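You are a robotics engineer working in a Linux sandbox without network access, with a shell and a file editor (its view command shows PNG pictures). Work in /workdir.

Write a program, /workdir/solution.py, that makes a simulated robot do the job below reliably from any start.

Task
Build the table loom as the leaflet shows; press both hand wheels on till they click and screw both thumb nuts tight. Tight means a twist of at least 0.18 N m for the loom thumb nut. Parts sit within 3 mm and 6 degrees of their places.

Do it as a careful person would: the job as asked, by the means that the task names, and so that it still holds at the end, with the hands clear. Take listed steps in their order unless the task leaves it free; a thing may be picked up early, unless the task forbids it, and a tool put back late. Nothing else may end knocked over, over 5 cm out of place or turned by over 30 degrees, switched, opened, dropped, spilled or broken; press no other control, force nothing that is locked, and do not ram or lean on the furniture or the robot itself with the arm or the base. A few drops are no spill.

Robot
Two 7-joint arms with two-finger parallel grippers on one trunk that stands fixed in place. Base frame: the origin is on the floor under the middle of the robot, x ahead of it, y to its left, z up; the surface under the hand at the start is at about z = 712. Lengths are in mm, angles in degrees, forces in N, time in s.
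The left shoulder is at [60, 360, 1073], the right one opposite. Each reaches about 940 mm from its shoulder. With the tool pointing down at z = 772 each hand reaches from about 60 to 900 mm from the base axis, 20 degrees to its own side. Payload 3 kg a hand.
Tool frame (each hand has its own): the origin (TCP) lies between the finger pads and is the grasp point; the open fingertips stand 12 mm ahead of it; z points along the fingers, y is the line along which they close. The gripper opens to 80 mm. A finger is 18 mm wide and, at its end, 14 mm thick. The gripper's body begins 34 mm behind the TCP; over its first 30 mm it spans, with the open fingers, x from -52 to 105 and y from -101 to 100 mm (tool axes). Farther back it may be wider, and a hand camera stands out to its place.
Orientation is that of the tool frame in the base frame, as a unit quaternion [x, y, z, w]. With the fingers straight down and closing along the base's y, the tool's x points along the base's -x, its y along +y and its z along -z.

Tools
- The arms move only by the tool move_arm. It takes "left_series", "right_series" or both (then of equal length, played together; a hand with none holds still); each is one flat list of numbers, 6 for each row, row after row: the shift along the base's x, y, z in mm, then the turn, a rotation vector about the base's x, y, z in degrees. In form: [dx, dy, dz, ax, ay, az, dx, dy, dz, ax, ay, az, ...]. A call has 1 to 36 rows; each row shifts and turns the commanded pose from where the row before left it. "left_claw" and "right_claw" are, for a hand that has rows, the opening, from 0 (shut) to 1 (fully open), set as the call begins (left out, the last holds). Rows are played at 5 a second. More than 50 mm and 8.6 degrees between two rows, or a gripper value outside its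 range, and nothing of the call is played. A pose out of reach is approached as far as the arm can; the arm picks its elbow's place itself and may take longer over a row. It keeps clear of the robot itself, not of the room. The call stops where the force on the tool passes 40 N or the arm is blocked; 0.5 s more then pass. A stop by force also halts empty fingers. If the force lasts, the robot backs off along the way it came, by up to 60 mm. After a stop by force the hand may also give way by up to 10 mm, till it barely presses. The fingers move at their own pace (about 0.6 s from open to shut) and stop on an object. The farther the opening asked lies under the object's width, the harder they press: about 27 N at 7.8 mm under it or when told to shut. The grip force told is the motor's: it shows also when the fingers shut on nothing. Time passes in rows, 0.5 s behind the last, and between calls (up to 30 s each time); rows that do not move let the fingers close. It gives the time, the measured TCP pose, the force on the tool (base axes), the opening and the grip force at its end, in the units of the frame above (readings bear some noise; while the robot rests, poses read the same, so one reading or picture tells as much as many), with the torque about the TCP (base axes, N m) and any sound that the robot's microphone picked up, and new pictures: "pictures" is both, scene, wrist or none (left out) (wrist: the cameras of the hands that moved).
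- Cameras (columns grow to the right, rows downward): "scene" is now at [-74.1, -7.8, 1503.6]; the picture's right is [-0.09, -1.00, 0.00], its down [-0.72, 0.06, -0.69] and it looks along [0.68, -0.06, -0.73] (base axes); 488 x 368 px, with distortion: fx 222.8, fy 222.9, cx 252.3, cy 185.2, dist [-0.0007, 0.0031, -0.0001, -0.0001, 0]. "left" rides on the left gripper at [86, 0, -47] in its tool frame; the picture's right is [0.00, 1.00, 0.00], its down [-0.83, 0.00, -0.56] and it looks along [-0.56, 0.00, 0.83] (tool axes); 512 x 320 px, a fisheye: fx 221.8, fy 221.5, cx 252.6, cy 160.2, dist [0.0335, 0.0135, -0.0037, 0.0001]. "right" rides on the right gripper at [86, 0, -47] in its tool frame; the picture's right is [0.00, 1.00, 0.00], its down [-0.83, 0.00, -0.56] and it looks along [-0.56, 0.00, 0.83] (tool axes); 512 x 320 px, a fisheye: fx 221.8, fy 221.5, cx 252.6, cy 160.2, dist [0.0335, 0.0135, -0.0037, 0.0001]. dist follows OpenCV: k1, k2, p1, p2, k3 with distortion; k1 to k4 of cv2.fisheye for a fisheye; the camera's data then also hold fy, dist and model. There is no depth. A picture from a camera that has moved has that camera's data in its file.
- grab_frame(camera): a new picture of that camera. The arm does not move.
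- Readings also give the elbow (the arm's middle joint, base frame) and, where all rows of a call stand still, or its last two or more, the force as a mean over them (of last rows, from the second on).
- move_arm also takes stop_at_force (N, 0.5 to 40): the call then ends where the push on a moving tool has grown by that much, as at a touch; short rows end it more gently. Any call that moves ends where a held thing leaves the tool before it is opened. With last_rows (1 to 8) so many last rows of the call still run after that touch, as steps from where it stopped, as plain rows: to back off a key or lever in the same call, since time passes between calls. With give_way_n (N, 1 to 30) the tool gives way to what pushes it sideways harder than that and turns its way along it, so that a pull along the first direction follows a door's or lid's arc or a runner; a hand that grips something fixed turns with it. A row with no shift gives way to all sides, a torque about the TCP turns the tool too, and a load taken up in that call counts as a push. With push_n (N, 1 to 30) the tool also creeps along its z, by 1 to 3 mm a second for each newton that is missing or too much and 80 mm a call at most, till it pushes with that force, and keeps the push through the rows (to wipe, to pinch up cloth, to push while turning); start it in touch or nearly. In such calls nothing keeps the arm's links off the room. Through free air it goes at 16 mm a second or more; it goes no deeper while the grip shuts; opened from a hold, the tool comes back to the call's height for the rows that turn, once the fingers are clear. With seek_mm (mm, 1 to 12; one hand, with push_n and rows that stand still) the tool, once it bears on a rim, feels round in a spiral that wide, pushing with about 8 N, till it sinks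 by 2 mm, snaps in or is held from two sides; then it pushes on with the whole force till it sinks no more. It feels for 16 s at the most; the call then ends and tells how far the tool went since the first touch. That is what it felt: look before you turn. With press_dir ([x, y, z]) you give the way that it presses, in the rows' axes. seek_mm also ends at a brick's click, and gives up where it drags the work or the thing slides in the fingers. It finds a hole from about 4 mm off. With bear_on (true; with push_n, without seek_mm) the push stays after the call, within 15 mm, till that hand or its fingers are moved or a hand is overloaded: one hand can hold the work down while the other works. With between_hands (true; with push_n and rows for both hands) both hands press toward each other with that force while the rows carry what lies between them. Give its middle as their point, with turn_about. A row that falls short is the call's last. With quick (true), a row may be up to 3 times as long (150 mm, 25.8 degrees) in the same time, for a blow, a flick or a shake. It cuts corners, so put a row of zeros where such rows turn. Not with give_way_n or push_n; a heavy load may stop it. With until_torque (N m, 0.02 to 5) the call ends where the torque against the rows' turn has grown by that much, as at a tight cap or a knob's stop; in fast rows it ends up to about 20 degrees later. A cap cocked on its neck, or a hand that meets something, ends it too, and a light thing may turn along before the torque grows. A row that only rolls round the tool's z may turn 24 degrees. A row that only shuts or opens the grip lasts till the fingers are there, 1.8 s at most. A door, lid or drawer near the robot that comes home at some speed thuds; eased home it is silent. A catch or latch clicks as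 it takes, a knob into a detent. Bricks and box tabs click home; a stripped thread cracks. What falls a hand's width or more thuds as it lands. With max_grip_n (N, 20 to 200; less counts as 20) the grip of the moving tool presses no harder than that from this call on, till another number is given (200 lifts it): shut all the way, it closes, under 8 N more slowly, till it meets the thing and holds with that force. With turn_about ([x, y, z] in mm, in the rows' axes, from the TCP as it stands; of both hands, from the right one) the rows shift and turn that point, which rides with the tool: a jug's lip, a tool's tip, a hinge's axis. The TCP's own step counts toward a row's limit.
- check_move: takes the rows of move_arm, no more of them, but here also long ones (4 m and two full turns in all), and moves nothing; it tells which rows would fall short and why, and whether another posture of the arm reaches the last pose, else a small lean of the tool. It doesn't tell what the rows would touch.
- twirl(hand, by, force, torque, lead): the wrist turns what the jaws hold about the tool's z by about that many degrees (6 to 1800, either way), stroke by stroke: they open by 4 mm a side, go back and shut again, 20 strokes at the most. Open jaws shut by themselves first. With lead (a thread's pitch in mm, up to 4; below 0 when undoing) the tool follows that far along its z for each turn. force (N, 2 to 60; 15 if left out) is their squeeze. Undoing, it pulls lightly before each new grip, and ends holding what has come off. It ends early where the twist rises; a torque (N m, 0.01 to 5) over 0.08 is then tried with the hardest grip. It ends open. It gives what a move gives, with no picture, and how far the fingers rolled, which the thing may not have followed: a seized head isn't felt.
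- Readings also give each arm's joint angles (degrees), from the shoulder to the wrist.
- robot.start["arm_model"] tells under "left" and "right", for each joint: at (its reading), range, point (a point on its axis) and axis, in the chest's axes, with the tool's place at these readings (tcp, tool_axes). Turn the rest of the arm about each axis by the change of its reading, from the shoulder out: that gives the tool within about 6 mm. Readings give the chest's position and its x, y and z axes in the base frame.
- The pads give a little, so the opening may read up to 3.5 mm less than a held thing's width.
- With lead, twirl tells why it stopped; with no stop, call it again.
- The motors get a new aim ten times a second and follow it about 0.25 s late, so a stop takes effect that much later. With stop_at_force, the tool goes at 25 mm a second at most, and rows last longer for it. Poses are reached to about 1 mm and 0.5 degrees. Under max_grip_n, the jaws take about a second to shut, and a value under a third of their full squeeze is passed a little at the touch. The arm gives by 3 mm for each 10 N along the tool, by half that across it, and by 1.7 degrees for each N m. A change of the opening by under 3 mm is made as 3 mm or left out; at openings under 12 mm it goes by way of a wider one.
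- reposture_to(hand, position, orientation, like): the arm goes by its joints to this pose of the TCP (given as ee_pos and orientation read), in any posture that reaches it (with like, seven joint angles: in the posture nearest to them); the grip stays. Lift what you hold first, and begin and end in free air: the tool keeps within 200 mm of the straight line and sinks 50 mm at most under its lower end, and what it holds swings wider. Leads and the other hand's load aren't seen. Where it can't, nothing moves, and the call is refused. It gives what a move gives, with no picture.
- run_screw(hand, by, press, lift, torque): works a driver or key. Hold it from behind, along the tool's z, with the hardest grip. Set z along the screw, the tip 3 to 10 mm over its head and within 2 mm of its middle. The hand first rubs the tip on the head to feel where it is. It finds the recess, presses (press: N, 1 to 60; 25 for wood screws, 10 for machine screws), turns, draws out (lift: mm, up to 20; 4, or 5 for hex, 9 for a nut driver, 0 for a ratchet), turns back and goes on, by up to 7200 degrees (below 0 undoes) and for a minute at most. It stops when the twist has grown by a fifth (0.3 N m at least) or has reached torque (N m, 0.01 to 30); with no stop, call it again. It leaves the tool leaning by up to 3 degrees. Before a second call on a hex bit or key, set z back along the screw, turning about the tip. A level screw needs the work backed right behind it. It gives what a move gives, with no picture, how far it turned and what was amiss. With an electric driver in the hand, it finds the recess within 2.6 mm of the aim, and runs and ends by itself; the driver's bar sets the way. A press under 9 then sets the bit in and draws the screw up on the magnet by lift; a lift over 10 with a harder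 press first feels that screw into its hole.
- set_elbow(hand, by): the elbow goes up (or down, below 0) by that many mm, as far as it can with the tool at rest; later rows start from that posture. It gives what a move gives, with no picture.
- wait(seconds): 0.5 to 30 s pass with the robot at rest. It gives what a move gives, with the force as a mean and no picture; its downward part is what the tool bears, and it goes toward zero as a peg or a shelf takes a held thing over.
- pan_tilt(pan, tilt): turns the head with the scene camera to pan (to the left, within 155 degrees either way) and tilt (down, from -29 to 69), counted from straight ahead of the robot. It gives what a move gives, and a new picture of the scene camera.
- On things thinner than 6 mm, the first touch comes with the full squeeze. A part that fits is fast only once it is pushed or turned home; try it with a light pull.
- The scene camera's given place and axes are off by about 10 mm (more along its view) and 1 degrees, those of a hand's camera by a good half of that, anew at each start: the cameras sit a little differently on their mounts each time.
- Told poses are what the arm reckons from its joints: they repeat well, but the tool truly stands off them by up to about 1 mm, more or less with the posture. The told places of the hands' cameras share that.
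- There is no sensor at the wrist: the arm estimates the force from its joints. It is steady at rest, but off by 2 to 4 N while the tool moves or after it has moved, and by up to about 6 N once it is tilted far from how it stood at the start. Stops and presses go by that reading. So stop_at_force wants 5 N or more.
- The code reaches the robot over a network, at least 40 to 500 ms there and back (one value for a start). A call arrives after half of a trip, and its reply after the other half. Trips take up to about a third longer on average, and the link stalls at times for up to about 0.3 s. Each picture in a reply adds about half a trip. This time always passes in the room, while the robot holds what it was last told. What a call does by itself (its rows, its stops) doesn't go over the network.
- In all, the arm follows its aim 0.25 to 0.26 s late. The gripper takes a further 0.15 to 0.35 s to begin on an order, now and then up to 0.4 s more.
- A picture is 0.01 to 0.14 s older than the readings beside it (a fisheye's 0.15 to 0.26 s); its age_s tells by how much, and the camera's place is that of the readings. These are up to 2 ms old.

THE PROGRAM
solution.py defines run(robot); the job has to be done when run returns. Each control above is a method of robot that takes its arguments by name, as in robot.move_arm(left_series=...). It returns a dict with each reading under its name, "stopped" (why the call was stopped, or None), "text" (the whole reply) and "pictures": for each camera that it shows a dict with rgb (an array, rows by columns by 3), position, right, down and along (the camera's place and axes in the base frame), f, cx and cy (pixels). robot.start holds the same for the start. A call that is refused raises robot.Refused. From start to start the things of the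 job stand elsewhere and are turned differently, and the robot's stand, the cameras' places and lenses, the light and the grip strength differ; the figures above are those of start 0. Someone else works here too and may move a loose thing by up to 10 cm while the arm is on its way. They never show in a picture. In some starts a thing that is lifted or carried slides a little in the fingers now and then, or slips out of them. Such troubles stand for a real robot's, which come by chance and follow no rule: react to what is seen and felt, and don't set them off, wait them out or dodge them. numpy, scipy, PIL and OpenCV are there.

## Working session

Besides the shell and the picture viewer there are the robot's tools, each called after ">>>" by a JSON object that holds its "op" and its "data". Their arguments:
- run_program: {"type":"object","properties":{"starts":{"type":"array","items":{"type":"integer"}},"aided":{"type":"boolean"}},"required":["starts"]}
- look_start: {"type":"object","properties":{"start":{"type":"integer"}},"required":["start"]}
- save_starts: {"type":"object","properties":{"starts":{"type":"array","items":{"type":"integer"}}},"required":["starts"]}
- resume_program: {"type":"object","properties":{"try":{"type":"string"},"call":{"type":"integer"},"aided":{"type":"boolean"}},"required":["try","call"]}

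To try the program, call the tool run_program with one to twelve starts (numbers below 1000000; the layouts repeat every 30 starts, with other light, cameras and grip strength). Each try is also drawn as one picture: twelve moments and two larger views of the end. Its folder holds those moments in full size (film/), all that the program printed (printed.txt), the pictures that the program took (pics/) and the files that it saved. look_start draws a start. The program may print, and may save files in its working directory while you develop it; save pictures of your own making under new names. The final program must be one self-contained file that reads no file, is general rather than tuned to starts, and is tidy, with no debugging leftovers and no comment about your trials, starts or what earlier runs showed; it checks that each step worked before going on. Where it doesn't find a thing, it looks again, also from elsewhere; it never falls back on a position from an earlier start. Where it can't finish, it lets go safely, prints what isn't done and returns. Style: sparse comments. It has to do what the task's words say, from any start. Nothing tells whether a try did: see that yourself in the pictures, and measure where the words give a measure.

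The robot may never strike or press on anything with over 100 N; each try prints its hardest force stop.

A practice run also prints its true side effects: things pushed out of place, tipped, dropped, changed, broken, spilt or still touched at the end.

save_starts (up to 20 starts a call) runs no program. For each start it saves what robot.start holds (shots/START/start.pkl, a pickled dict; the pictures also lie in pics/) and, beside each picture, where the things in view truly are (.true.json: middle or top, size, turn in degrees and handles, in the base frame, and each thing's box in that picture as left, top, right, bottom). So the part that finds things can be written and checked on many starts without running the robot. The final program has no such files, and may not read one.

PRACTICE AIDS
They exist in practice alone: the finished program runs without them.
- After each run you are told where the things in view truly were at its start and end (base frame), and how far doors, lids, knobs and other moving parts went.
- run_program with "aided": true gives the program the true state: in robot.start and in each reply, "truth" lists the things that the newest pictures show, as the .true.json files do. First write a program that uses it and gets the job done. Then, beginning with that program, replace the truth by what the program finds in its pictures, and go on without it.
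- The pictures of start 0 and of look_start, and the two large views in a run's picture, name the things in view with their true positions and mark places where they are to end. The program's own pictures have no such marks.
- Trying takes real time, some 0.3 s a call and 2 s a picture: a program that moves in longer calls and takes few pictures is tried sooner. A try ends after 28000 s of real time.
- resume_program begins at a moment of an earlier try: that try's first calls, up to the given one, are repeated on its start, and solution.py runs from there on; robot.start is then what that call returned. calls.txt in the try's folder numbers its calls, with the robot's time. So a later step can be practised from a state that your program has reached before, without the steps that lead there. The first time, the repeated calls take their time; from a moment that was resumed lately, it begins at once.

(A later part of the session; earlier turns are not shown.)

```bash
cd /workdir; cat src/a_geom.py src/b_parts.py
```

```text
"""Builds the table loom. Lengths are in mm, angles in degrees, poses are 4 x 4 matrices."""
import itertools

import cv2
import numpy as np
from scipy.optimize import least_squares
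from scipy.spatial import ConvexHull
from scipy.spatial.transform import Rotation

X, Y, Z = np.eye(3)


# ---------------------------------------------------------------- geometry

def shift(*v):
    T = np.eye(4)
    T[:3, 3] = v[0] if len(v) == 1 else v
    return T


def turn(axis, deg=1.0):
    T = np.eye(4)
    T[:3, :3] = Rotation.from_rotvec(np.radians(deg) * np.asarray(axis, float)).as_matrix()
    return T


def inv(T):
    out = np.eye(4)
    out[:3, :3] = T[:3, :3].T
    out[:3, 3] = -T[:3, :3].T @ T[:3, 3]
    return out


def apply(T, points):
    return np.asarray(points, float) @ T[:3, :3].T + T[:3, 3]


def small(v):
    """The pose for a shift and a rotation vector."""
    return shift(v[:3]) @ turn(v[3:6])


def rotvec(R):
    return np.degrees(Rotation.from_matrix(R[:3, :3]).as_rotvec())


def step(A, B):
    """Shift and turn, in base axes, that lead from pose A to pose B."""
    return np.r_[B[:3, 3] - A[:3, 3], rotvec(B[:3, :3] @ A[:3, :3].T)]


def stepped(A, v):
    B = turn(v[3:6]) @ A
    B[:3, 3] = A[:3, 3] + v[:3]
    return B


def norm(v):
    return np.linalg.norm(v, axis=-1)


def unit(v):
    return v / (norm(v)[..., None] + 1e-12)


def angle(a, b):
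    return np.degrees(np.arccos(np.clip(unit(a) @ unit(b), -1, 1)))


def heading(v):
    return np.degrees(np.arctan2(v[1], v[0]))


def swing(a, b):
    """The shortest turn that takes direction a to direction b."""
    return turn(unit(np.cross(a, b)), angle(a, b))


DOWN = turn(Y, 180)


def tool(position, yaw=0.0, lean=0.0):
    """Fingers down, the camera facing `yaw`, then leant so that the fingers point that way."""
    return shift(position) @ turn(Z, yaw) @ turn(Y, -lean) @ DOWN


def span(r):
    return (-r, r) if np.isscalar(r) else r


def box(x, y, z):
    return np.array(list(itertools.product(span(x), span(y), span(z))), float)


def lathe(axis, *rings, at=(0, 0, 0), n=24):
    """A convex body of revolution from (height, radius) pairs."""
    a = (np.arange(n) + 0.5) * 2 * np.pi / n
    points = np.vstack([np.c_[np.full(n, h), r * np.cos(a), r * np.sin(a)] for h, r in rings])
    return np.roll(points, axis, 1) + at


def mirrored(pieces, axis):
    return pieces + [p * np.where(np.arange(3) == axis, -1, 1) for p in pieces]


class Boxes:
    """Oriented boxes, for clearance checks."""

    def __init__(self, centre, axes, half):
        self.centre, self.axes, self.half = centre, axes, half

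    @staticmethod
    def around(pieces):
        lo, hi = np.array([p.min(0) for p in pieces]), np.array([p.max(0) for p in pieces])
        return Boxes((lo + hi) / 2, np.tile(np.eye(3), (len(lo), 1, 1)), (hi - lo) / 2)

    @staticmethod
    def join(groups):
        return Boxes(*(np.concatenate([getattr(g, k) for g in groups]) for k in ("centre", "axes", "half")))

    def at(self, T):
        return Boxes(apply(T, self.centre), T[:3, :3] @ self.axes, self.half)

    def gaps(self, other, limit=30.0):
        """For each box a lower bound of its distance to the other group, below 0 where they overlap."""
        reach_a = (np.abs(self.axes) @ self.half[..., None])[..., 0]
        reach_b = (np.abs(other.axes) @ other.half[..., None])[..., 0]
        apart = np.abs(self.centre[:, None] - other.centre) - reach_a[:, None] - reach_b
        i, j = np.nonzero(apart.max(2) < limit)
        out = np.full(len(self.centre), limit)
        if len(i):
            A, B = self.axes[i].transpose(0, 2, 1), other.axes[j].transpose(0, 2, 1)
            mixed = np.cross(A[:, :, None], B[:, None]).reshape(-1, 9, 3)
            ways = np.concatenate([A, B, np.where(norm(mixed)[..., None] > 1e-3, unit(mixed), A[:, :1])], 1)
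            gap = (np.abs(ways @ (self.centre[i] - other.centre[j])[..., None])
                   - np.abs(ways @ self.axes[i]) @ self.half[i][..., None]
                   - np.abs(ways @ other.axes[j]) @ other.half[j][..., None])
            np.minimum.at(out, i, gap[..., 0].max(1))
        return out


class Shape:
    """A union of convex pieces, with points along its edges for fitting it to pictures."""

    def __init__(self, pieces, pitch=2.0, marks=()):
        self.pieces = pieces
        self.boxes = Boxes.around(pieces)
        self.corners = np.vstack(pieces)
        self.middle = (self.corners.min(0) + self.corners.max(0)) / 2
        self.radius = norm(self.corners - self.middle).max()
        hulls = [ConvexHull(p) for p in pieces]
        self.planes = [np.unique(h.equations.round(5), axis=0) for h in hulls]
        rows = []
        for k, hull in enumerate(hulls):
            own = []
            for f, g in ((f, g) for f, around in enumerate(hull.neighbors) for g in around if g > f):
                n1, n2 = hull.equations[[f, g], :3]
                if n1 @ n2 < 0.9999:
                    a, b = hull.points[np.intersect1d(hull.simplices[f], hull.simplices[g])]
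                    own += self.sample(a, b, n1, n2, pitch)
            p, _, n1, n2 = np.array(own).transpose(1, 0, 2)
            buried = self.contains(p + 0.2 * n1 - 0.1 * n2, k) | self.contains(p + 0.2 * n2 - 0.1 * n1, k)
            rows += list(itertools.compress(own, ~buried))
        for outline, normal in marks:
            for a, b in zip(outline, np.roll(outline, 1, 0)):
                rows += self.sample(a, b, normal, normal, pitch)
        self.point, self.tangent, self.n1, self.n2 = np.array(rows).transpose(1, 0, 2)
        bend = (self.n1 * self.n2).sum(1)
        self.sharp = (bend < 0.75) | (bend > 0.9999)

    @staticmethod
    def sample(a, b, n1, n2, pitch):
        n = max(1, round(norm(b - a) / pitch))
        return [(a + (b - a) * (i + 0.5) / n, unit(b - a), n1, n2) for i in range(n)]

    def contains(self, points, but=None):
        inside = np.zeros(len(points), bool)
        for k, planes in enumerate(self.planes):
            if k != but:
                inside |= (points @ planes[:, :3].T + planes[:, 3]).max(1) < 0
        return inside

    def hides(self, eye, points, grow=-0.15):
        """Which of the points (in the shape's frame) it hides from the eye."""
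        ray = points - eye
        t = np.clip(ray @ (self.middle - eye) / (ray * ray).sum(1), 0, 1)
        near = np.nonzero(norm(eye + ray * t[:, None] - self.middle) < self.radius + max(grow, 0) + 1)[0]
        hidden = np.zeros(len(points), bool)
        for planes in self.planes if len(near) else ():
            rate = ray[near] @ planes[:, :3].T
            rate[np.abs(rate) < 1e-9] = 1e-9
            t = (grow - planes[:, :3] @ eye - planes[:, 3]) / rate
            enter = np.maximum(np.where(rate < 0, t, 0).max(1), 0)
            hidden[near] |= enter < np.minimum(np.where(rate > 0, t, 1).min(1), 1)
        return hidden


# ---------------------------------------------------------------- the kit
# The kit's frame lies in the middle of the loom base's top, x along the beams, away from their stubs.

MAT_Z, TABLE_Z = -14.0, -20.0
MAT_X, MAT_Y = (-205.0, 105.0), (-380.0, 380.0)


def tooth(x0, x1, z0, z1, lead0=2.0, lead1=2.0):
    outline = [(x0, z0), (x1, z0), (x0, z1 - 1.5 * lead0), (x0 + lead0, z1), (x1, z1 - 1.5 * lead1), (x1 - lead1, z1)]
    return np.array([(x, y, z) for x, z in outline for y in (-6, 6)], float)


def flat(outline, z):
    return np.array([(x, y, h) for x, y in outline for h in np.atleast_1d(z)], float)


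def oblong(x, y, z):
    return box(x, y, (z,))[[0, 1, 3, 2]]


def boat(quarter):
    half = quarter + [(-x, y) for x, y in quarter[::-1] if x]
    return half + [(x, -y) for x, y in half[::-1] if y]


SHAPES = {
    "side": Shape([box(80, 6, (-10, 0)), box(122, 6, (0, 22)), tooth(-12.6, 12.6, 22, 102),
                   lathe(2, (102, 3), (121, 3), (123, 1.5), n=12)]
                  + mirrored([box((19.4, 34), 6, (22, 50)), tooth(19.4, 34, 50, 102, 2, 0), tooth(34, 55.6, 22, 50, 0, 2),
                              box((55.6, 68.4), 6, (22, 37)), tooth(68.4, 93.6, 22, 50),
                              box((93.6, 106.4), 6, (22, 24)), tooth(106.4, 122, 22, 50, 2, 0)], 0)),
    "beam": Shape([lathe(0, (-45, 13), (45, 13)), lathe(0, (-53.5, 12), (53.5, 12)),
                   lathe(0, (-72.5, 6), (68, 6)), lathe(0, (-84.5, 2.5), (-82.5, 4.5), (-72, 4.5))]),
    "rod": Shape([lathe(0, (-53.5, 7), (-52, 8), (52, 8), (53.5, 7)), lathe(0, (-67, 6), (67, 6))]),
    "heddle": Shape([box(66.5, 3, (0, 79)), box(52, 5, (0, 11)), box(52, 5, (68, 79))]),
    "key": Shape([box(13, 6.6, (-1, 13)), box(5.9, 5.5, (-13, -1))] + mirrored([box(13, (6.6, 9.2), (-5, 13))], 1), 1.3),
    "wheel": Shape([lathe(0, (-9, 19.6), (9, 19.6), n=32)], 1.5, [(lathe(0, (9, 4.7), n=16), X)]),
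    "bar": Shape([box(74, 26, 5)], marks=[(oblong(39, 12, 5), Z)]
                 + [(lathe(2, (5, 3.7), at=(x, 0, 0), n=16), Z) for x in (-60, 60)]),
    "nut": Shape([lathe(2, (-6.5, 12.8), (6.5, 12.8), n=48)], 1.5,
                 [(lathe(2, (6.5 * s, 3.1), n=16), s * Z) for s in (-1, 1)]),
    "shuttle": Shape([flat(boat([(38, 0), (31, 7), (18, 11)]), (-8.5, 7.7))], 1.5,
                     [(flat(boat([(17, 2.2), (0, 4.8)]), 8.2), Z)]),
}


def posts(places, x, y, height):
    return [box(x, y, (MAT_Z, MAT_Z + height)) + (a, b, 0) for a, b in places]


def nest_posts(xs, ys, apart, x, y, height):
    return posts([(a, b + s * apart) for a in xs for b in ys for s in (-1, 1)], x, y, height)


BASE = Shape([box(75, 125, (MAT_Z, 0))], 3.0, [(oblong((x - 6.4, x + 6.4), 80.4, 0), Z) for x in (-60, 60)])
MAT = Shape([box(MAT_X, MAT_Y, (TABLE_Z, MAT_Z))], 6.0)
HOLDERS = [Shape(pieces, 2.5) for pieces in (
    nest_posts((-165, -105), (170, 230), 11.4, 5, 5, 12),
    nest_posts((-105, 5), (285, 345), 10.4, 12, 4, 10),
    nest_posts((-11, 61), (170, 225), 9.4, 9, 4, 10),
    nest_posts((-41, 81), (-175, -235), 10.4, 4, 4, 19),
    nest_posts((-41, 81), (-295, -345), 10.4, 4, 4, 14),
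    posts([(x, y) for x in (-148, -122) for y in (-175, -235)], 3.5, 12, 10)
    + nest_posts((-135,), (-175, -235), 18.5, 9, 3, 5),
    mirrored(mirrored([box((75.4, 83.4), (108, 133.4), (MAT_Z, -8)), box((58, 75.4), (125.4, 133.4), (MAT_Z, -8))], 0), 1),
)]
```

```bash
cd /workdir; cat src/c_arm.py dev/x0.py dev/x1.py
```

```text
# ---------------------------------------------------------------- arms

class Trouble(Exception):
    """A step did not work out."""


class Chain:
    """Kinematics of one arm, for judging which poses it reaches with ease."""

    def __init__(self, model, chest):
        self.at = np.array(model["at"])
        self.low, self.high = np.array(model["range"]).T
        self.point = apply(chest, model["point"])
        self.axis = unit(np.array(model["axis"]) @ chest[:3, :3].T)
        tip = shift(model["tcp"])
        tip[:3, :3] = Rotation.from_matrix(np.array(model["tool_axes"]).T).as_matrix()
        self.tip = chest @ tip
        self.sense = np.sign(self.axis[0, 2])

    def forward(self, q):
        R, p = np.tile(np.eye(3), (len(q), 1, 1)), np.zeros((len(q), 3))
        points, axes = [], []
        for point, axis, a in zip(self.point, self.axis, np.radians(q - self.at).T):
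            points.append(R @ point + p)
            axes.append(R @ axis)
            K = np.cross(np.eye(3), axis)
            R = R @ (np.eye(3) + np.sin(a)[:, None, None] * K + (1 - np.cos(a))[:, None, None] * (K @ K))
            p = points[-1] - R @ point
        tcp = R @ self.tip[:3, 3] + p
        points, axes = np.stack(points, 1), np.stack(axes, 1)
        jacobian = np.concatenate([np.cross(axes, tcp[:, None] - points) / 300, axes], 2).transpose(0, 2, 1)
        return R @ self.tip[:3, :3], tcp, jacobian

    def split(self, T):
        """A tool pose as its lean from the vertical and its yaw within the wrist's travel."""
        lean = swing(-Z, T[:3, 2])
        bearing = heading(T[:3, 3] - self.point[0])
        roll = self.sense * (bearing - heading(-(inv(lean) @ T)[:3, 0]))
        middle = (self.low[6] + self.high[6]) / 2
        roll = (roll - middle + 180) % 360 - 180 + middle
        return rotvec(lean), bearing - self.sense * roll, roll

    def solve(self, poses):
        """Joint angles for each pose, and how many degrees they keep from any limit (below 0: out of reach)."""
        poses = np.array(poses)
        q = np.array([[self.sense * heading(T[:3, 3] - self.point[0]), 30, 0, 105, 0, 45, self.split(T)[2]]
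                      for T in poses])
        rest = q.copy()
        for k in range(40):
            R, p, J = self.forward(q)
            miss = np.c_[(poses[:, :3, 3] - p) / 300,
                         Rotation.from_matrix(poses[:, :3, :3] @ R.transpose(0, 2, 1)).as_rotvec()]
            ease = 0.5 * (np.clip(q, self.low + 18, self.high - 18) - q) + (rest - q) * [0, 0, .08, 0, .08, 0, 0]
            ease = np.radians(ease)[..., None] * (k < 32)
            Jt = J.transpose(0, 2, 1)
            dq = np.degrees(ease + Jt @ np.linalg.solve(J @ Jt + 0.002 * np.eye(6), miss[..., None] - J @ ease))[..., 0]
            q = np.clip(q + dq / np.maximum(1, np.abs(dq).max(1, keepdims=True) / 20), self.low, self.high)
            q[:, 3] = np.maximum(q[:, 3], STRAIGHT_ELBOW)
        room = np.minimum(q - self.low, self.high - q)
        room[:, 3] = np.minimum(room[:, 3], (q[:, 3] - STRAIGHT_ELBOW) / 2)
        return q, np.where(norm(miss) < 0.005, room.min(1), -1.0)


STRAIGHT_ELBOW = 27.0


class Arm:
    def __init__(self, link, name):
        self.link, self.name = link, name
        chest = shift(link.state["chest position"])
        chest[:3, :3] = np.array(link.state["chest axes"]).T
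        self.chain = Chain(link.state["arm_model"][name], chest)
        self.aim = self.pose

    def reading(self, key):
        return np.array(self.link.state[f"{self.name}_{key}"], float)

    @property
    def pose(self):
        T = shift(self.reading("ee_pos"))
        T[:3, :3] = Rotation.from_quat(self.reading("orientation")).as_matrix()
        return T

    @property
    def width(self):
        return float(self.reading("width"))

    @property
    def force(self):
        return self.reading("wrist_force")

    def play(self, poses, opening=None, **options):
        """Leads the aim through the poses; gives why it stopped, if it did."""
        if opening is not None:
            options[f"{self.name}_claw"] = float(np.clip(opening / 80, 0, 1))
        for k in range(0, len(poses), 36):
            leg = poses[k:k + 36]
            rows = [step(a, b) for a, b in zip([self.aim] + leg, leg)]
            options[f"{self.name}_series"] = [round(float(v), 4) for v in np.ravel(rows)]
            reply = self.link.call("move_arm", **options)
            self.aim = leg[-1]
            if reply["stopped"] or "push_n" in options or "give_way_n" in options:
                self.aim = self.pose
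                return reply["stopped"]
        return None

    def line(self, A, B, pace=45.0):
        (lean_a, yaw_a, _), (lean_b, yaw_b, _) = self.chain.split(A), self.chain.split(B)
        sweep = norm(lean_b - lean_a) + abs(yaw_b - yaw_a)
        n = max(1, int(np.ceil(max(norm(B[:3, 3] - A[:3, 3]) / pace, sweep / 8.4))))
        return [shift(A[:3, 3] + t * (B - A)[:3, 3]) @ turn(lean_a + t * (lean_b - lean_a))
                @ turn(Z, yaw_a + t * (yaw_b - yaw_a)) @ DOWN for t in np.arange(1, n + 1) / n]

    def go(self, *goals, pace=45.0, rest=0, **options):
        poses = [T for A, B in zip((self.aim,) + goals, goals) for T in self.line(A, B, pace)]
        return self.play(poses + poses[-1:] * rest, **options)

    def settle(self, goal, within=0.35):
        """Trims the aim until the measured pose is the goal."""
        for _ in range(4):
            miss = step(self.pose, goal)
            if norm(miss[:3]) < within and norm(miss[3:]) < 0.6 * within:
                break
            self.play([stepped(self.aim, 0.8 * miss)])

    def grip(self, opening, **options):
        self.play([self.aim], opening, **options)
        return self.width


class Link:
    """The robot, with its newest readings."""

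    def __init__(self, robot):
        self.robot = robot
        self.state = dict(robot.start)

    def call(self, control, **arguments):
        reply = getattr(self.robot, control)(**arguments)
        self.state.update(reply)
        return reply

import pickle
np.set_printoptions(precision=1,suppress=True,linewidth=150)
class Ex:
    def __init__(s,robot):
        s.L=Link(robot); s.l=Arm(s.L,'left'); s.r=Arm(s.L,'right'); s.shots=[]
    def shot(s,a,tag,names=()):
        r=s.L.call('grab_frame',camera=a.name); p=r['pictures'][a.name]
        s.shots.append(dict(p,tag=tag,cam=a.name,truth=r.get('truth'),state={k:v for k,v in s.L.state.items() if k not in('pictures','truth','arm_model')}))
        pickle.dump(s.shots,open('shots.pkl','wb'))
        for t in r.get('truth') or []:
            if any(n in t['name'] for n in names): print('   T',t['name'],t['centre'],t['yaw'],t['tilt'],t['foot_top_z'])
    def rep(s,a,tag):
        extra=[l for l in s.L.state['text'].split('\n') if not l.startswith(('time','left_','right_','chest','head','left joints','right joints'))]
        print(tag,a.pose[:3,3],'F',a.force,'M',a.reading('ft_torque').tolist(),'w',a.width,a.reading('gripper_force'),'t',s.L.state['time'],extra)
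    def over(s,a,T,z=930,**k):
        up=a.aim.copy(); up[2,3]=max(z,up[2,3]); o=T.copy(); o[2,3]=z
        st=a.go(up,o,T,**k)
        if st: s.rep(a,'STOP')
    def pick(s,a,G,op,tag):
        s.over(a,shift(0,0,40)@G,opening=op); a.go(G,pace=15); a.settle(G); s.rep(a,tag+' at'); a.grip(0); s.rep(a,tag+' shut')
        a.go(shift(0,0,30)@G,pace=10); s.rep(a,tag+' lifted')
    def place(s,a,G,h,tag,op,names=(),z=960,F=8):
        s.over(a,shift(0,0,h)@G,z); a.settle(shift(0,0,h)@G); s.rep(a,tag+' over'); s.shot(a,tag+' over',names)
        a.go(shift(0,0,-h-4)@a.aim,pace=3,stop_at_force=F); s.rep(a,tag+' down'); print('    miss',step(G,a.pose))
        a.grip(op); a.go(shift(0,0,60)@a.aim,pace=20); s.shot(a,tag+' done',names)
def run(robot):
    e=Ex(robot); l,r=e.l,e.r
    LO=shift(715,-110,732)
    r.go(tool([500,-420,1000]))
    g=tool([0,0,92],0,0)
    e.pick(l,shift(665,235,728)@g,35,'side1')
    e.place(l,LO@shift(-60,0,0)@turn(Z,-90)@g,16,'side1',35,['side'],1000)
    e.over(l,tool([450,400,1000]),1000)
    g=tool([0,0,92],0,15)
    e.pick(r,shift(665,175,728)@g,35,'side2')
    e.place(r,LO@shift(60,0,0)@turn(Z,90)@g,16,'side2',35,['side'],1000)
    for y0,y1 in((-285,100),(-345,-100)):
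        g=tool([0,0,4],0,0)
        e.pick(r,shift(735,y0,731)@g,45,'beam')
        e.place(r,LO@shift(0,y1,31)@g,32,'beam',40,['beam'])
    e.over(r,tool([620,-110,900]))
    e.shot(r,'end',['side','beam'])
```

```bash
cd /workdir; cat dev/cam.py dev/ba.py dev/ba2.py dev/m.py dev/x2.py dev/x3.py
```

```text
import numpy as np, cv2, pickle
from scipy.spatial.transform import Rotation as Rot
from scipy.optimize import least_squares
class View:
    def __init__(s,p,corr=None):
        s.p=p; s.rgb=p['rgb']; s.c0=np.array(p['position'],float)
        R=np.array([p['right'],p['down'],p['along']],float).T
        u,_,vt=np.linalg.svd(R); s.R0=u@vt
        s.f=np.array([p['f'],p['fy']]); s.pp=np.array([p['cx'],p['cy']]); s.k=np.array(p['dist'])
        s.set(np.zeros(6) if corr is None else corr)
    def set(s,x):
        s.c=s.c0+s.R0@x[:3]; s.R=s.R0@Rot.from_rotvec(np.radians(x[3:6])).as_matrix()
        p=s.p
        s.f=np.array([p['f'],p['fy']]); s.pp=np.array([p['cx'],p['cy']]); s.k=np.array(p['dist'])
        if len(x)>6:
            s.f=s.f+x[6:8]; s.pp=s.pp+x[8:10]
        if len(x)>10: s.k=s.k+np.r_[x[10:12]*0.01,0,0]
    def project(s,P):
        Q=(np.asarray(P,float)-s.c)@s.R
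        r=np.hypot(Q[...,0],Q[...,1])+1e-9; t=np.arctan2(r,Q[...,2]); t2=t*t; k=s.k
        td=t*(1+t2*(k[0]+t2*(k[1]+t2*(k[2]+t2*k[3]))))
        return Q[...,:2]*(td/r)[...,None]*s.f+s.pp
    def rays(s,uv):
        m=(np.asarray(uv,float)-s.pp)/s.f; td=np.linalg.norm(m,axis=-1)+1e-9; t=td.copy(); k=s.k
        for _ in range(8):
            t2=t*t; t=td/(1+t2*(k[0]+t2*(k[1]+t2*(k[2]+t2*k[3]))))
        return np.concatenate([m*(np.sin(t)/td)[...,None],np.cos(t)[...,None]],-1)@s.R.T
    def plane(s,o,u,v,ur,vr,sc):
        a=np.arange(ur[0],ur[1],np.sign(ur[1]-ur[0])/sc); b=np.arange(vr[0],vr[1],np.sign(vr[1]-vr[0])/sc)
        P=np.array(o,float)+a[None,:,None]*np.array(u,float)+b[:,None,None]*np.array(v,float)
        m=s.project(P).astype(np.float32)
        return cv2.remap(s.rgb,m[...,0],m[...,1],cv2.INTER_CUBIC)
def gridded(im,ur,vr,sc,step=10,gamma=0.75):
    im=(255*(im/255.)**gamma).astype(np.uint8); ov=im.copy()
    for a in range(int(np.ceil(min(ur)/step))*step,int(max(ur))+1,step):
        x=int(round(abs(a-ur[0])*sc)); cv2.line(ov,(x,0),(x,im.shape[0]),(255,255,255),1)
    for a in range(int(np.ceil(min(vr)/step))*step,int(max(vr))+1,step):
        y=int(round(abs(a-vr[0])*sc)); cv2.line(ov,(0,y),(im.shape[1],y),(255,255,255),1)
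    im=cv2.addWeighted(im,0.75,ov,0.25,0)
    for a in range(int(np.ceil(min(ur)/step))*step,int(max(ur))+1,step):
        cv2.putText(im,str(a),(int(abs(a-ur[0])*sc)+1,12),0,0.38,(255,255,0),1)
    for a in range(int(np.ceil(min(vr)/step))*step,int(max(vr))+1,step):
        cv2.putText(im,str(a),(1,int(abs(a-vr[0])*sc)-2),0,0.38,(255,255,0),1)
    return im
def save(n,im): cv2.imwrite(n,im[...,::-1])
def tile(ims,cols):
    w=max(i.shape[1] for i in ims);h=max(i.shape[0] for i in ims); r=(len(ims)+cols-1)//cols
    o=np.zeros((h*r,w*cols,3),np.uint8)
    for k,i in enumerate(ims): o[(k//cols)*h:(k//cols)*h+i.shape[0],(k%cols)*w:(k%cols)*w+i.shape[1]]=i
    return o
from cam import *
import time
def feats(v):
    g=cv2.cvtColor(v.rgb,cv2.COLOR_RGB2GRAY); g=(255*(g/255.)**0.7).astype(np.uint8)
    m=np.zeros(g.shape,np.uint8); cv2.circle(m,(253,160),245,255,-1); m[228:,:]=0; m[228:,190:325]=255
    k,d=cv2.SIFT_create(contrastThreshold=0.012,enable_precise_upscale=True).detectAndCompute(g,m)
    d=np.sqrt(d/(d.sum(1,keepdims=True)+1e-9))
    return np.array([a.pt for a in k]),d
def pairs(V):
    F=[feats(v) for v in V]; out=[]
    for i in range(len(V)):
        for j in range(i):
            D=2-2*F[i][1]@F[j][1].T; o=np.argsort(D,1)[:,:2]; r=np.arange(len(D))
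            ok=(D[r,o[:,0]]<0.7*D[r,o[:,1]])&(D.argmin(0)[o[:,0]]==r)
            a,b=F[i][0][ok],F[j][0][o[ok,0]]
            if len(a)<5: continue
            e,dep=epi(V[i],V[j],a,b,True); k=(abs(e)<12)&(dep>50)
            if k.sum()>4: out.append((i,j,a[k],b[k]))
    return out
def epi(A,B,a,b,depth=False):
    ra,rb=A.rays(a),B.rays(b); t=B.c-A.c; L=np.linalg.norm(t); t=t/L
    na,nb=np.cross(t,ra),np.cross(t,rb)
    e=222*(na*rb).sum(1)/np.sqrt((na**2).sum(1)+(nb**2).sum(1)+1e-9)
    if depth:
        n=np.cross(ra,rb); return e,L*(nb*n).sum(1)/((n*n).sum(1)+1e-12)
    return e
def calib(V,P,n=6):
    def res(x):
        for v in V: v.set(x)
        return np.concatenate([epi(V[i],V[j],a,b) for i,j,a,b in P])
    x=np.zeros(n)
    for fs in (2,0.7,0.3): r=least_squares(res,x,loss='cauchy',f_scale=fs); x=r.x
    e=res(x); sd=np.sqrt(np.diag(np.linalg.inv(r.jac.T@r.jac)))*0.3
    return x,np.median(abs(e)),len(e),sd
if __name__=='__main__':
    np.set_printoptions(precision=2,suppress=True,linewidth=150)
    S=pickle.load(open('../runs/005_start0/shots.pkl','rb')); C={}
    for h in('left','right'):
        V=[View(s) for s in S if s['cam']==h]; P=pairs(V)
        print(h,calib(V,P,12)); print(h,calib(V,P,10)); print(h,'5 views',calib(V[:5],[p for p in P if p[0]<5])); r=calib(V,P); print(h,r); C[h]=r[0]
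    pickle.dump(C,open('cal0.pkl','wb'))
from ba import *
from scipy.sparse import lil_matrix
np.set_printoptions(precision=2,suppress=True,linewidth=150)
def free(V,P,x0,sp=0.7,sa=0.15):
    n=len(V); X=np.tile(x0,(n,1))
    for it in range(12):
        H=np.zeros((6*n+6,6*n+6)); g=np.zeros(6*n+6); E=[]
        for v,x in zip(V,X): v.set(x)
        for i,j,a,b in P:
            e=epi(V[i],V[j],a,b); E.append(e); J=[]
            for q in(i,j):
                for k in range(6):
                    d=np.zeros(6); d[k]=0.01; V[q].set(X[q]+d); J.append((epi(V[i],V[j],a,b)-e)/0.01)
                V[q].set(X[q])
            J=np.array(J).T; w=1/(0.4**2+e**2); ix=np.r_[6*i:6*i+6,6*j:6*j+6]
            H[np.ix_(ix,ix)]+=J.T@(J*w[:,None]); g[ix]+=J.T@(w*e)
        W=np.diag([sp**-2]*3+[sa**-2]*3)
        for i in range(n):
            ix=np.r_[6*i:6*i+6,6*n:6*n+6]; J=np.c_[np.eye(6),-np.eye(6)]
            H[np.ix_(ix,ix)]+=J.T@W@J; g[ix]+=J.T@W@(X[i]-x0)
        d=-np.linalg.solve(H,g); X+=d[:-6].reshape(n,6); x0=x0+d[-6:]
    print('med',np.median(abs(np.concatenate(E))),x0)
    return x0,X
if __name__=='__main__':
    S=pickle.load(open('../runs/005_start0/shots.pkl','rb')); C=pickle.load(open('cal0.pkl','rb')); A=[]
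    for h in('left','right'):
        V=[View(s) for s in S if s['cam']==h]; P=pairs(V); x0,X=free(V,P,C[h]); A+=list(X)
        for v,x in zip(V,X): print(v.p['tag'],v.R0@(x-x0)[:3],v.R0@(x-x0)[3:],v.p['state'][h+'_joint angles'])
    pickle.dump(A,open('cal0v.pkl','wb'))
from cam import *
S=pickle.load(open('../runs/005_start0/shots.pkl','rb')); A=pickle.load(open('cal0v.pkl','rb'))
V=[View(s,a) for s,a in zip(S,A)]
X,Y,Z=np.eye(3)
def G(i,o,u,v,ur,vr,sc,step=10,gamma=0.75): return gridded(V[i].plane(o,u,v,ur,vr,sc),ur,vr,sc,step,gamma)
def run(robot):
    robot.start.setdefault('arm_model',AM)
    e=Ex(robot); l,r=e.l,e.r
    LO=shift(715,-110,732)
    g=tool([0,0,8],0,10)
    e.pick(r,shift(606,-14,731)@turn(Z,-21)@g,36,'key')
    e.place(r,LO@shift(-60,-100,51)@turn(Z,90)@g,20,'key',30,['key'])
    e.over(r,tool([500,-420,950]))
    for p,yaw,sx in (((514,191,731),-42,-60),((511,139,731),-61,60)):
        g=tool([0,0,8],0,10 if sx<0 else 20)
        e.pick(l,shift(p)@turn(Z,yaw)@g,36,'key')
        e.place(l,LO@shift(sx+1.2,100,51)@turn(Z,-90)@g,20,'key',30,['key'])
    e.over(l,tool([450,400,1000]),1000)
    for y0,y1 in((-284,-100),(-344,100)):
        g=tool([0,0,3],0,10)
        e.pick(r,shift(580,y0,738)@g,46,'wheel')
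        G=LO@shift(-83,y1,30)@turn(X,-np.sign(y1)*28)@g
        P=shift(-18,0,0)@G
        e.over(r,P); r.settle(P); e.rep(r,'wheel before'); e.shot(r,'wheel before',['wheel','beam'])
        r.go(shift(24,0,0)@r.aim,pace=3,stop_at_force=7); e.rep(r,'wheel touch'); e.shot(r,'wheel touch',['wheel','beam','side'])
        for k in range(12):
            r.go(shift(1,0,0)@r.aim); e.rep(r,'wheel push')
            if r.force[0]<-26: break
        e.shot(r,'wheel pushed',['wheel','beam','side'])
        r.go(shift(-3,0,0)@r.aim); e.rep(r,'wheel back')
        r.grip(52); r.go(shift(-25,0,0)@r.aim); r.go(shift(0,0,60)@r.aim); e.shot(r,'wheel done',['wheel','beam','side'])
def run(robot):
    robot.start.setdefault('arm_model',AM)
    e=Ex(robot); l,r=e.l,e.r
    LO=shift(715,-110,732)
    for y0,y1 in((-284,-100),(-344,100)):
        g=tool([0,0,3],0,10)
        e.pick(r,shift(580,y0,738)@g,46,'wheel')
        G=LO@shift(-83,y1,30.5)@turn(X,-np.sign(y1)*28)@g
        if y1>0: G=shift(0,1.5,0)@G
        P=shift(-16,0,0)@G
        e.over(r,P); r.settle(P); e.rep(r,'wheel before'); e.shot(r,'wheel before',['wheel','beam'])
        r.go(shift(16,0,0)@r.aim,pace=2,stop_at_force=5); e.rep(r,'wheel touch'); e.shot(r,'wheel touch',['wheel','beam','side'])
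        r.grip(52); r.go(shift(-25,0,0)@r.aim); r.go(shift(0,0,60)@r.aim); e.shot(r,'wheel on',['wheel','beam','side'])
        if y1<0:
            hold,press=r,l
            H=LO@tool([20,y1,34],0,0); PP=LO@shift(-83-9-16,y1+4,38)@turn(X,-25)@tool([0,0,0],0,30)
        else:
            hold,press=l,r
            H=LO@shift(20,y1,30)@turn(X,-15)@tool([0,0,4],0,0); PP=LO@shift(-83-9-16,y1,36)@tool([0,0,0],0,25)
            e.over(r,tool([500,-200,900]))
        e.over(hold,H,opening=40); hold.settle(H); hold.grip(0); e.rep(hold,'hold')
        e.over(press,shift(-10,0,0)@PP,opening=0,z=880); e.rep(press,'press at'); print(step(press.pose,PP),press.reading('joint angles'))
        press.go(shift(20,0,0)@press.aim,pace=3,stop_at_force=5); e.rep(press,'press touch')
        e.shot(hold,'hold',['wheel','beam','side']);e.shot(press,'press')
        for k in range(14):
            dh=float(np.clip(H[0,3]-hold.pose[0,3],-1,1))-0.3
            rr=e.L.call('move_arm',**{press.name+'_series':[1,0,0,0,0,0],hold.name+'_series':[dh,0,0,0,0,0]})
            press.aim=shift(1,0,0)@press.aim; hold.aim=shift(dh,0,0)@hold.aim
            e.rep(press,'  push'); print('        hold',hold.pose[:3,3],hold.force,hold.aim[0,3])
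            if press.force[0]<-32 or 'click' in rr['text'] or rr['stopped']: break
        print({k:v for k,v in rr.items() if not k.startswith(('left','right','truth','text'))})
        e.shot(hold,'wheel pushed',['wheel','beam','side'])
        a,b=(press.pose-press.aim)[0,3],(hold.pose-hold.aim)[0,3]
        e.L.call('move_arm',**{press.name+'_series':[a/3,0,0,0,0,0]*3,hold.name+'_series':[b/3,0,0,0,0,0]*3}); press.aim=press.pose; hold.aim=hold.pose
        press.go(shift(-25,0,0)@press.aim); e.rep(hold,'hold end'); hold.grip(40)
        press.go(shift(-40,0,120)@press.aim); hold.go(shift(0,0,100)@hold.aim); e.shot(hold,'wheel done',['wheel','beam','side'])
        e.over(l,tool([450,400,1000]),900)
```

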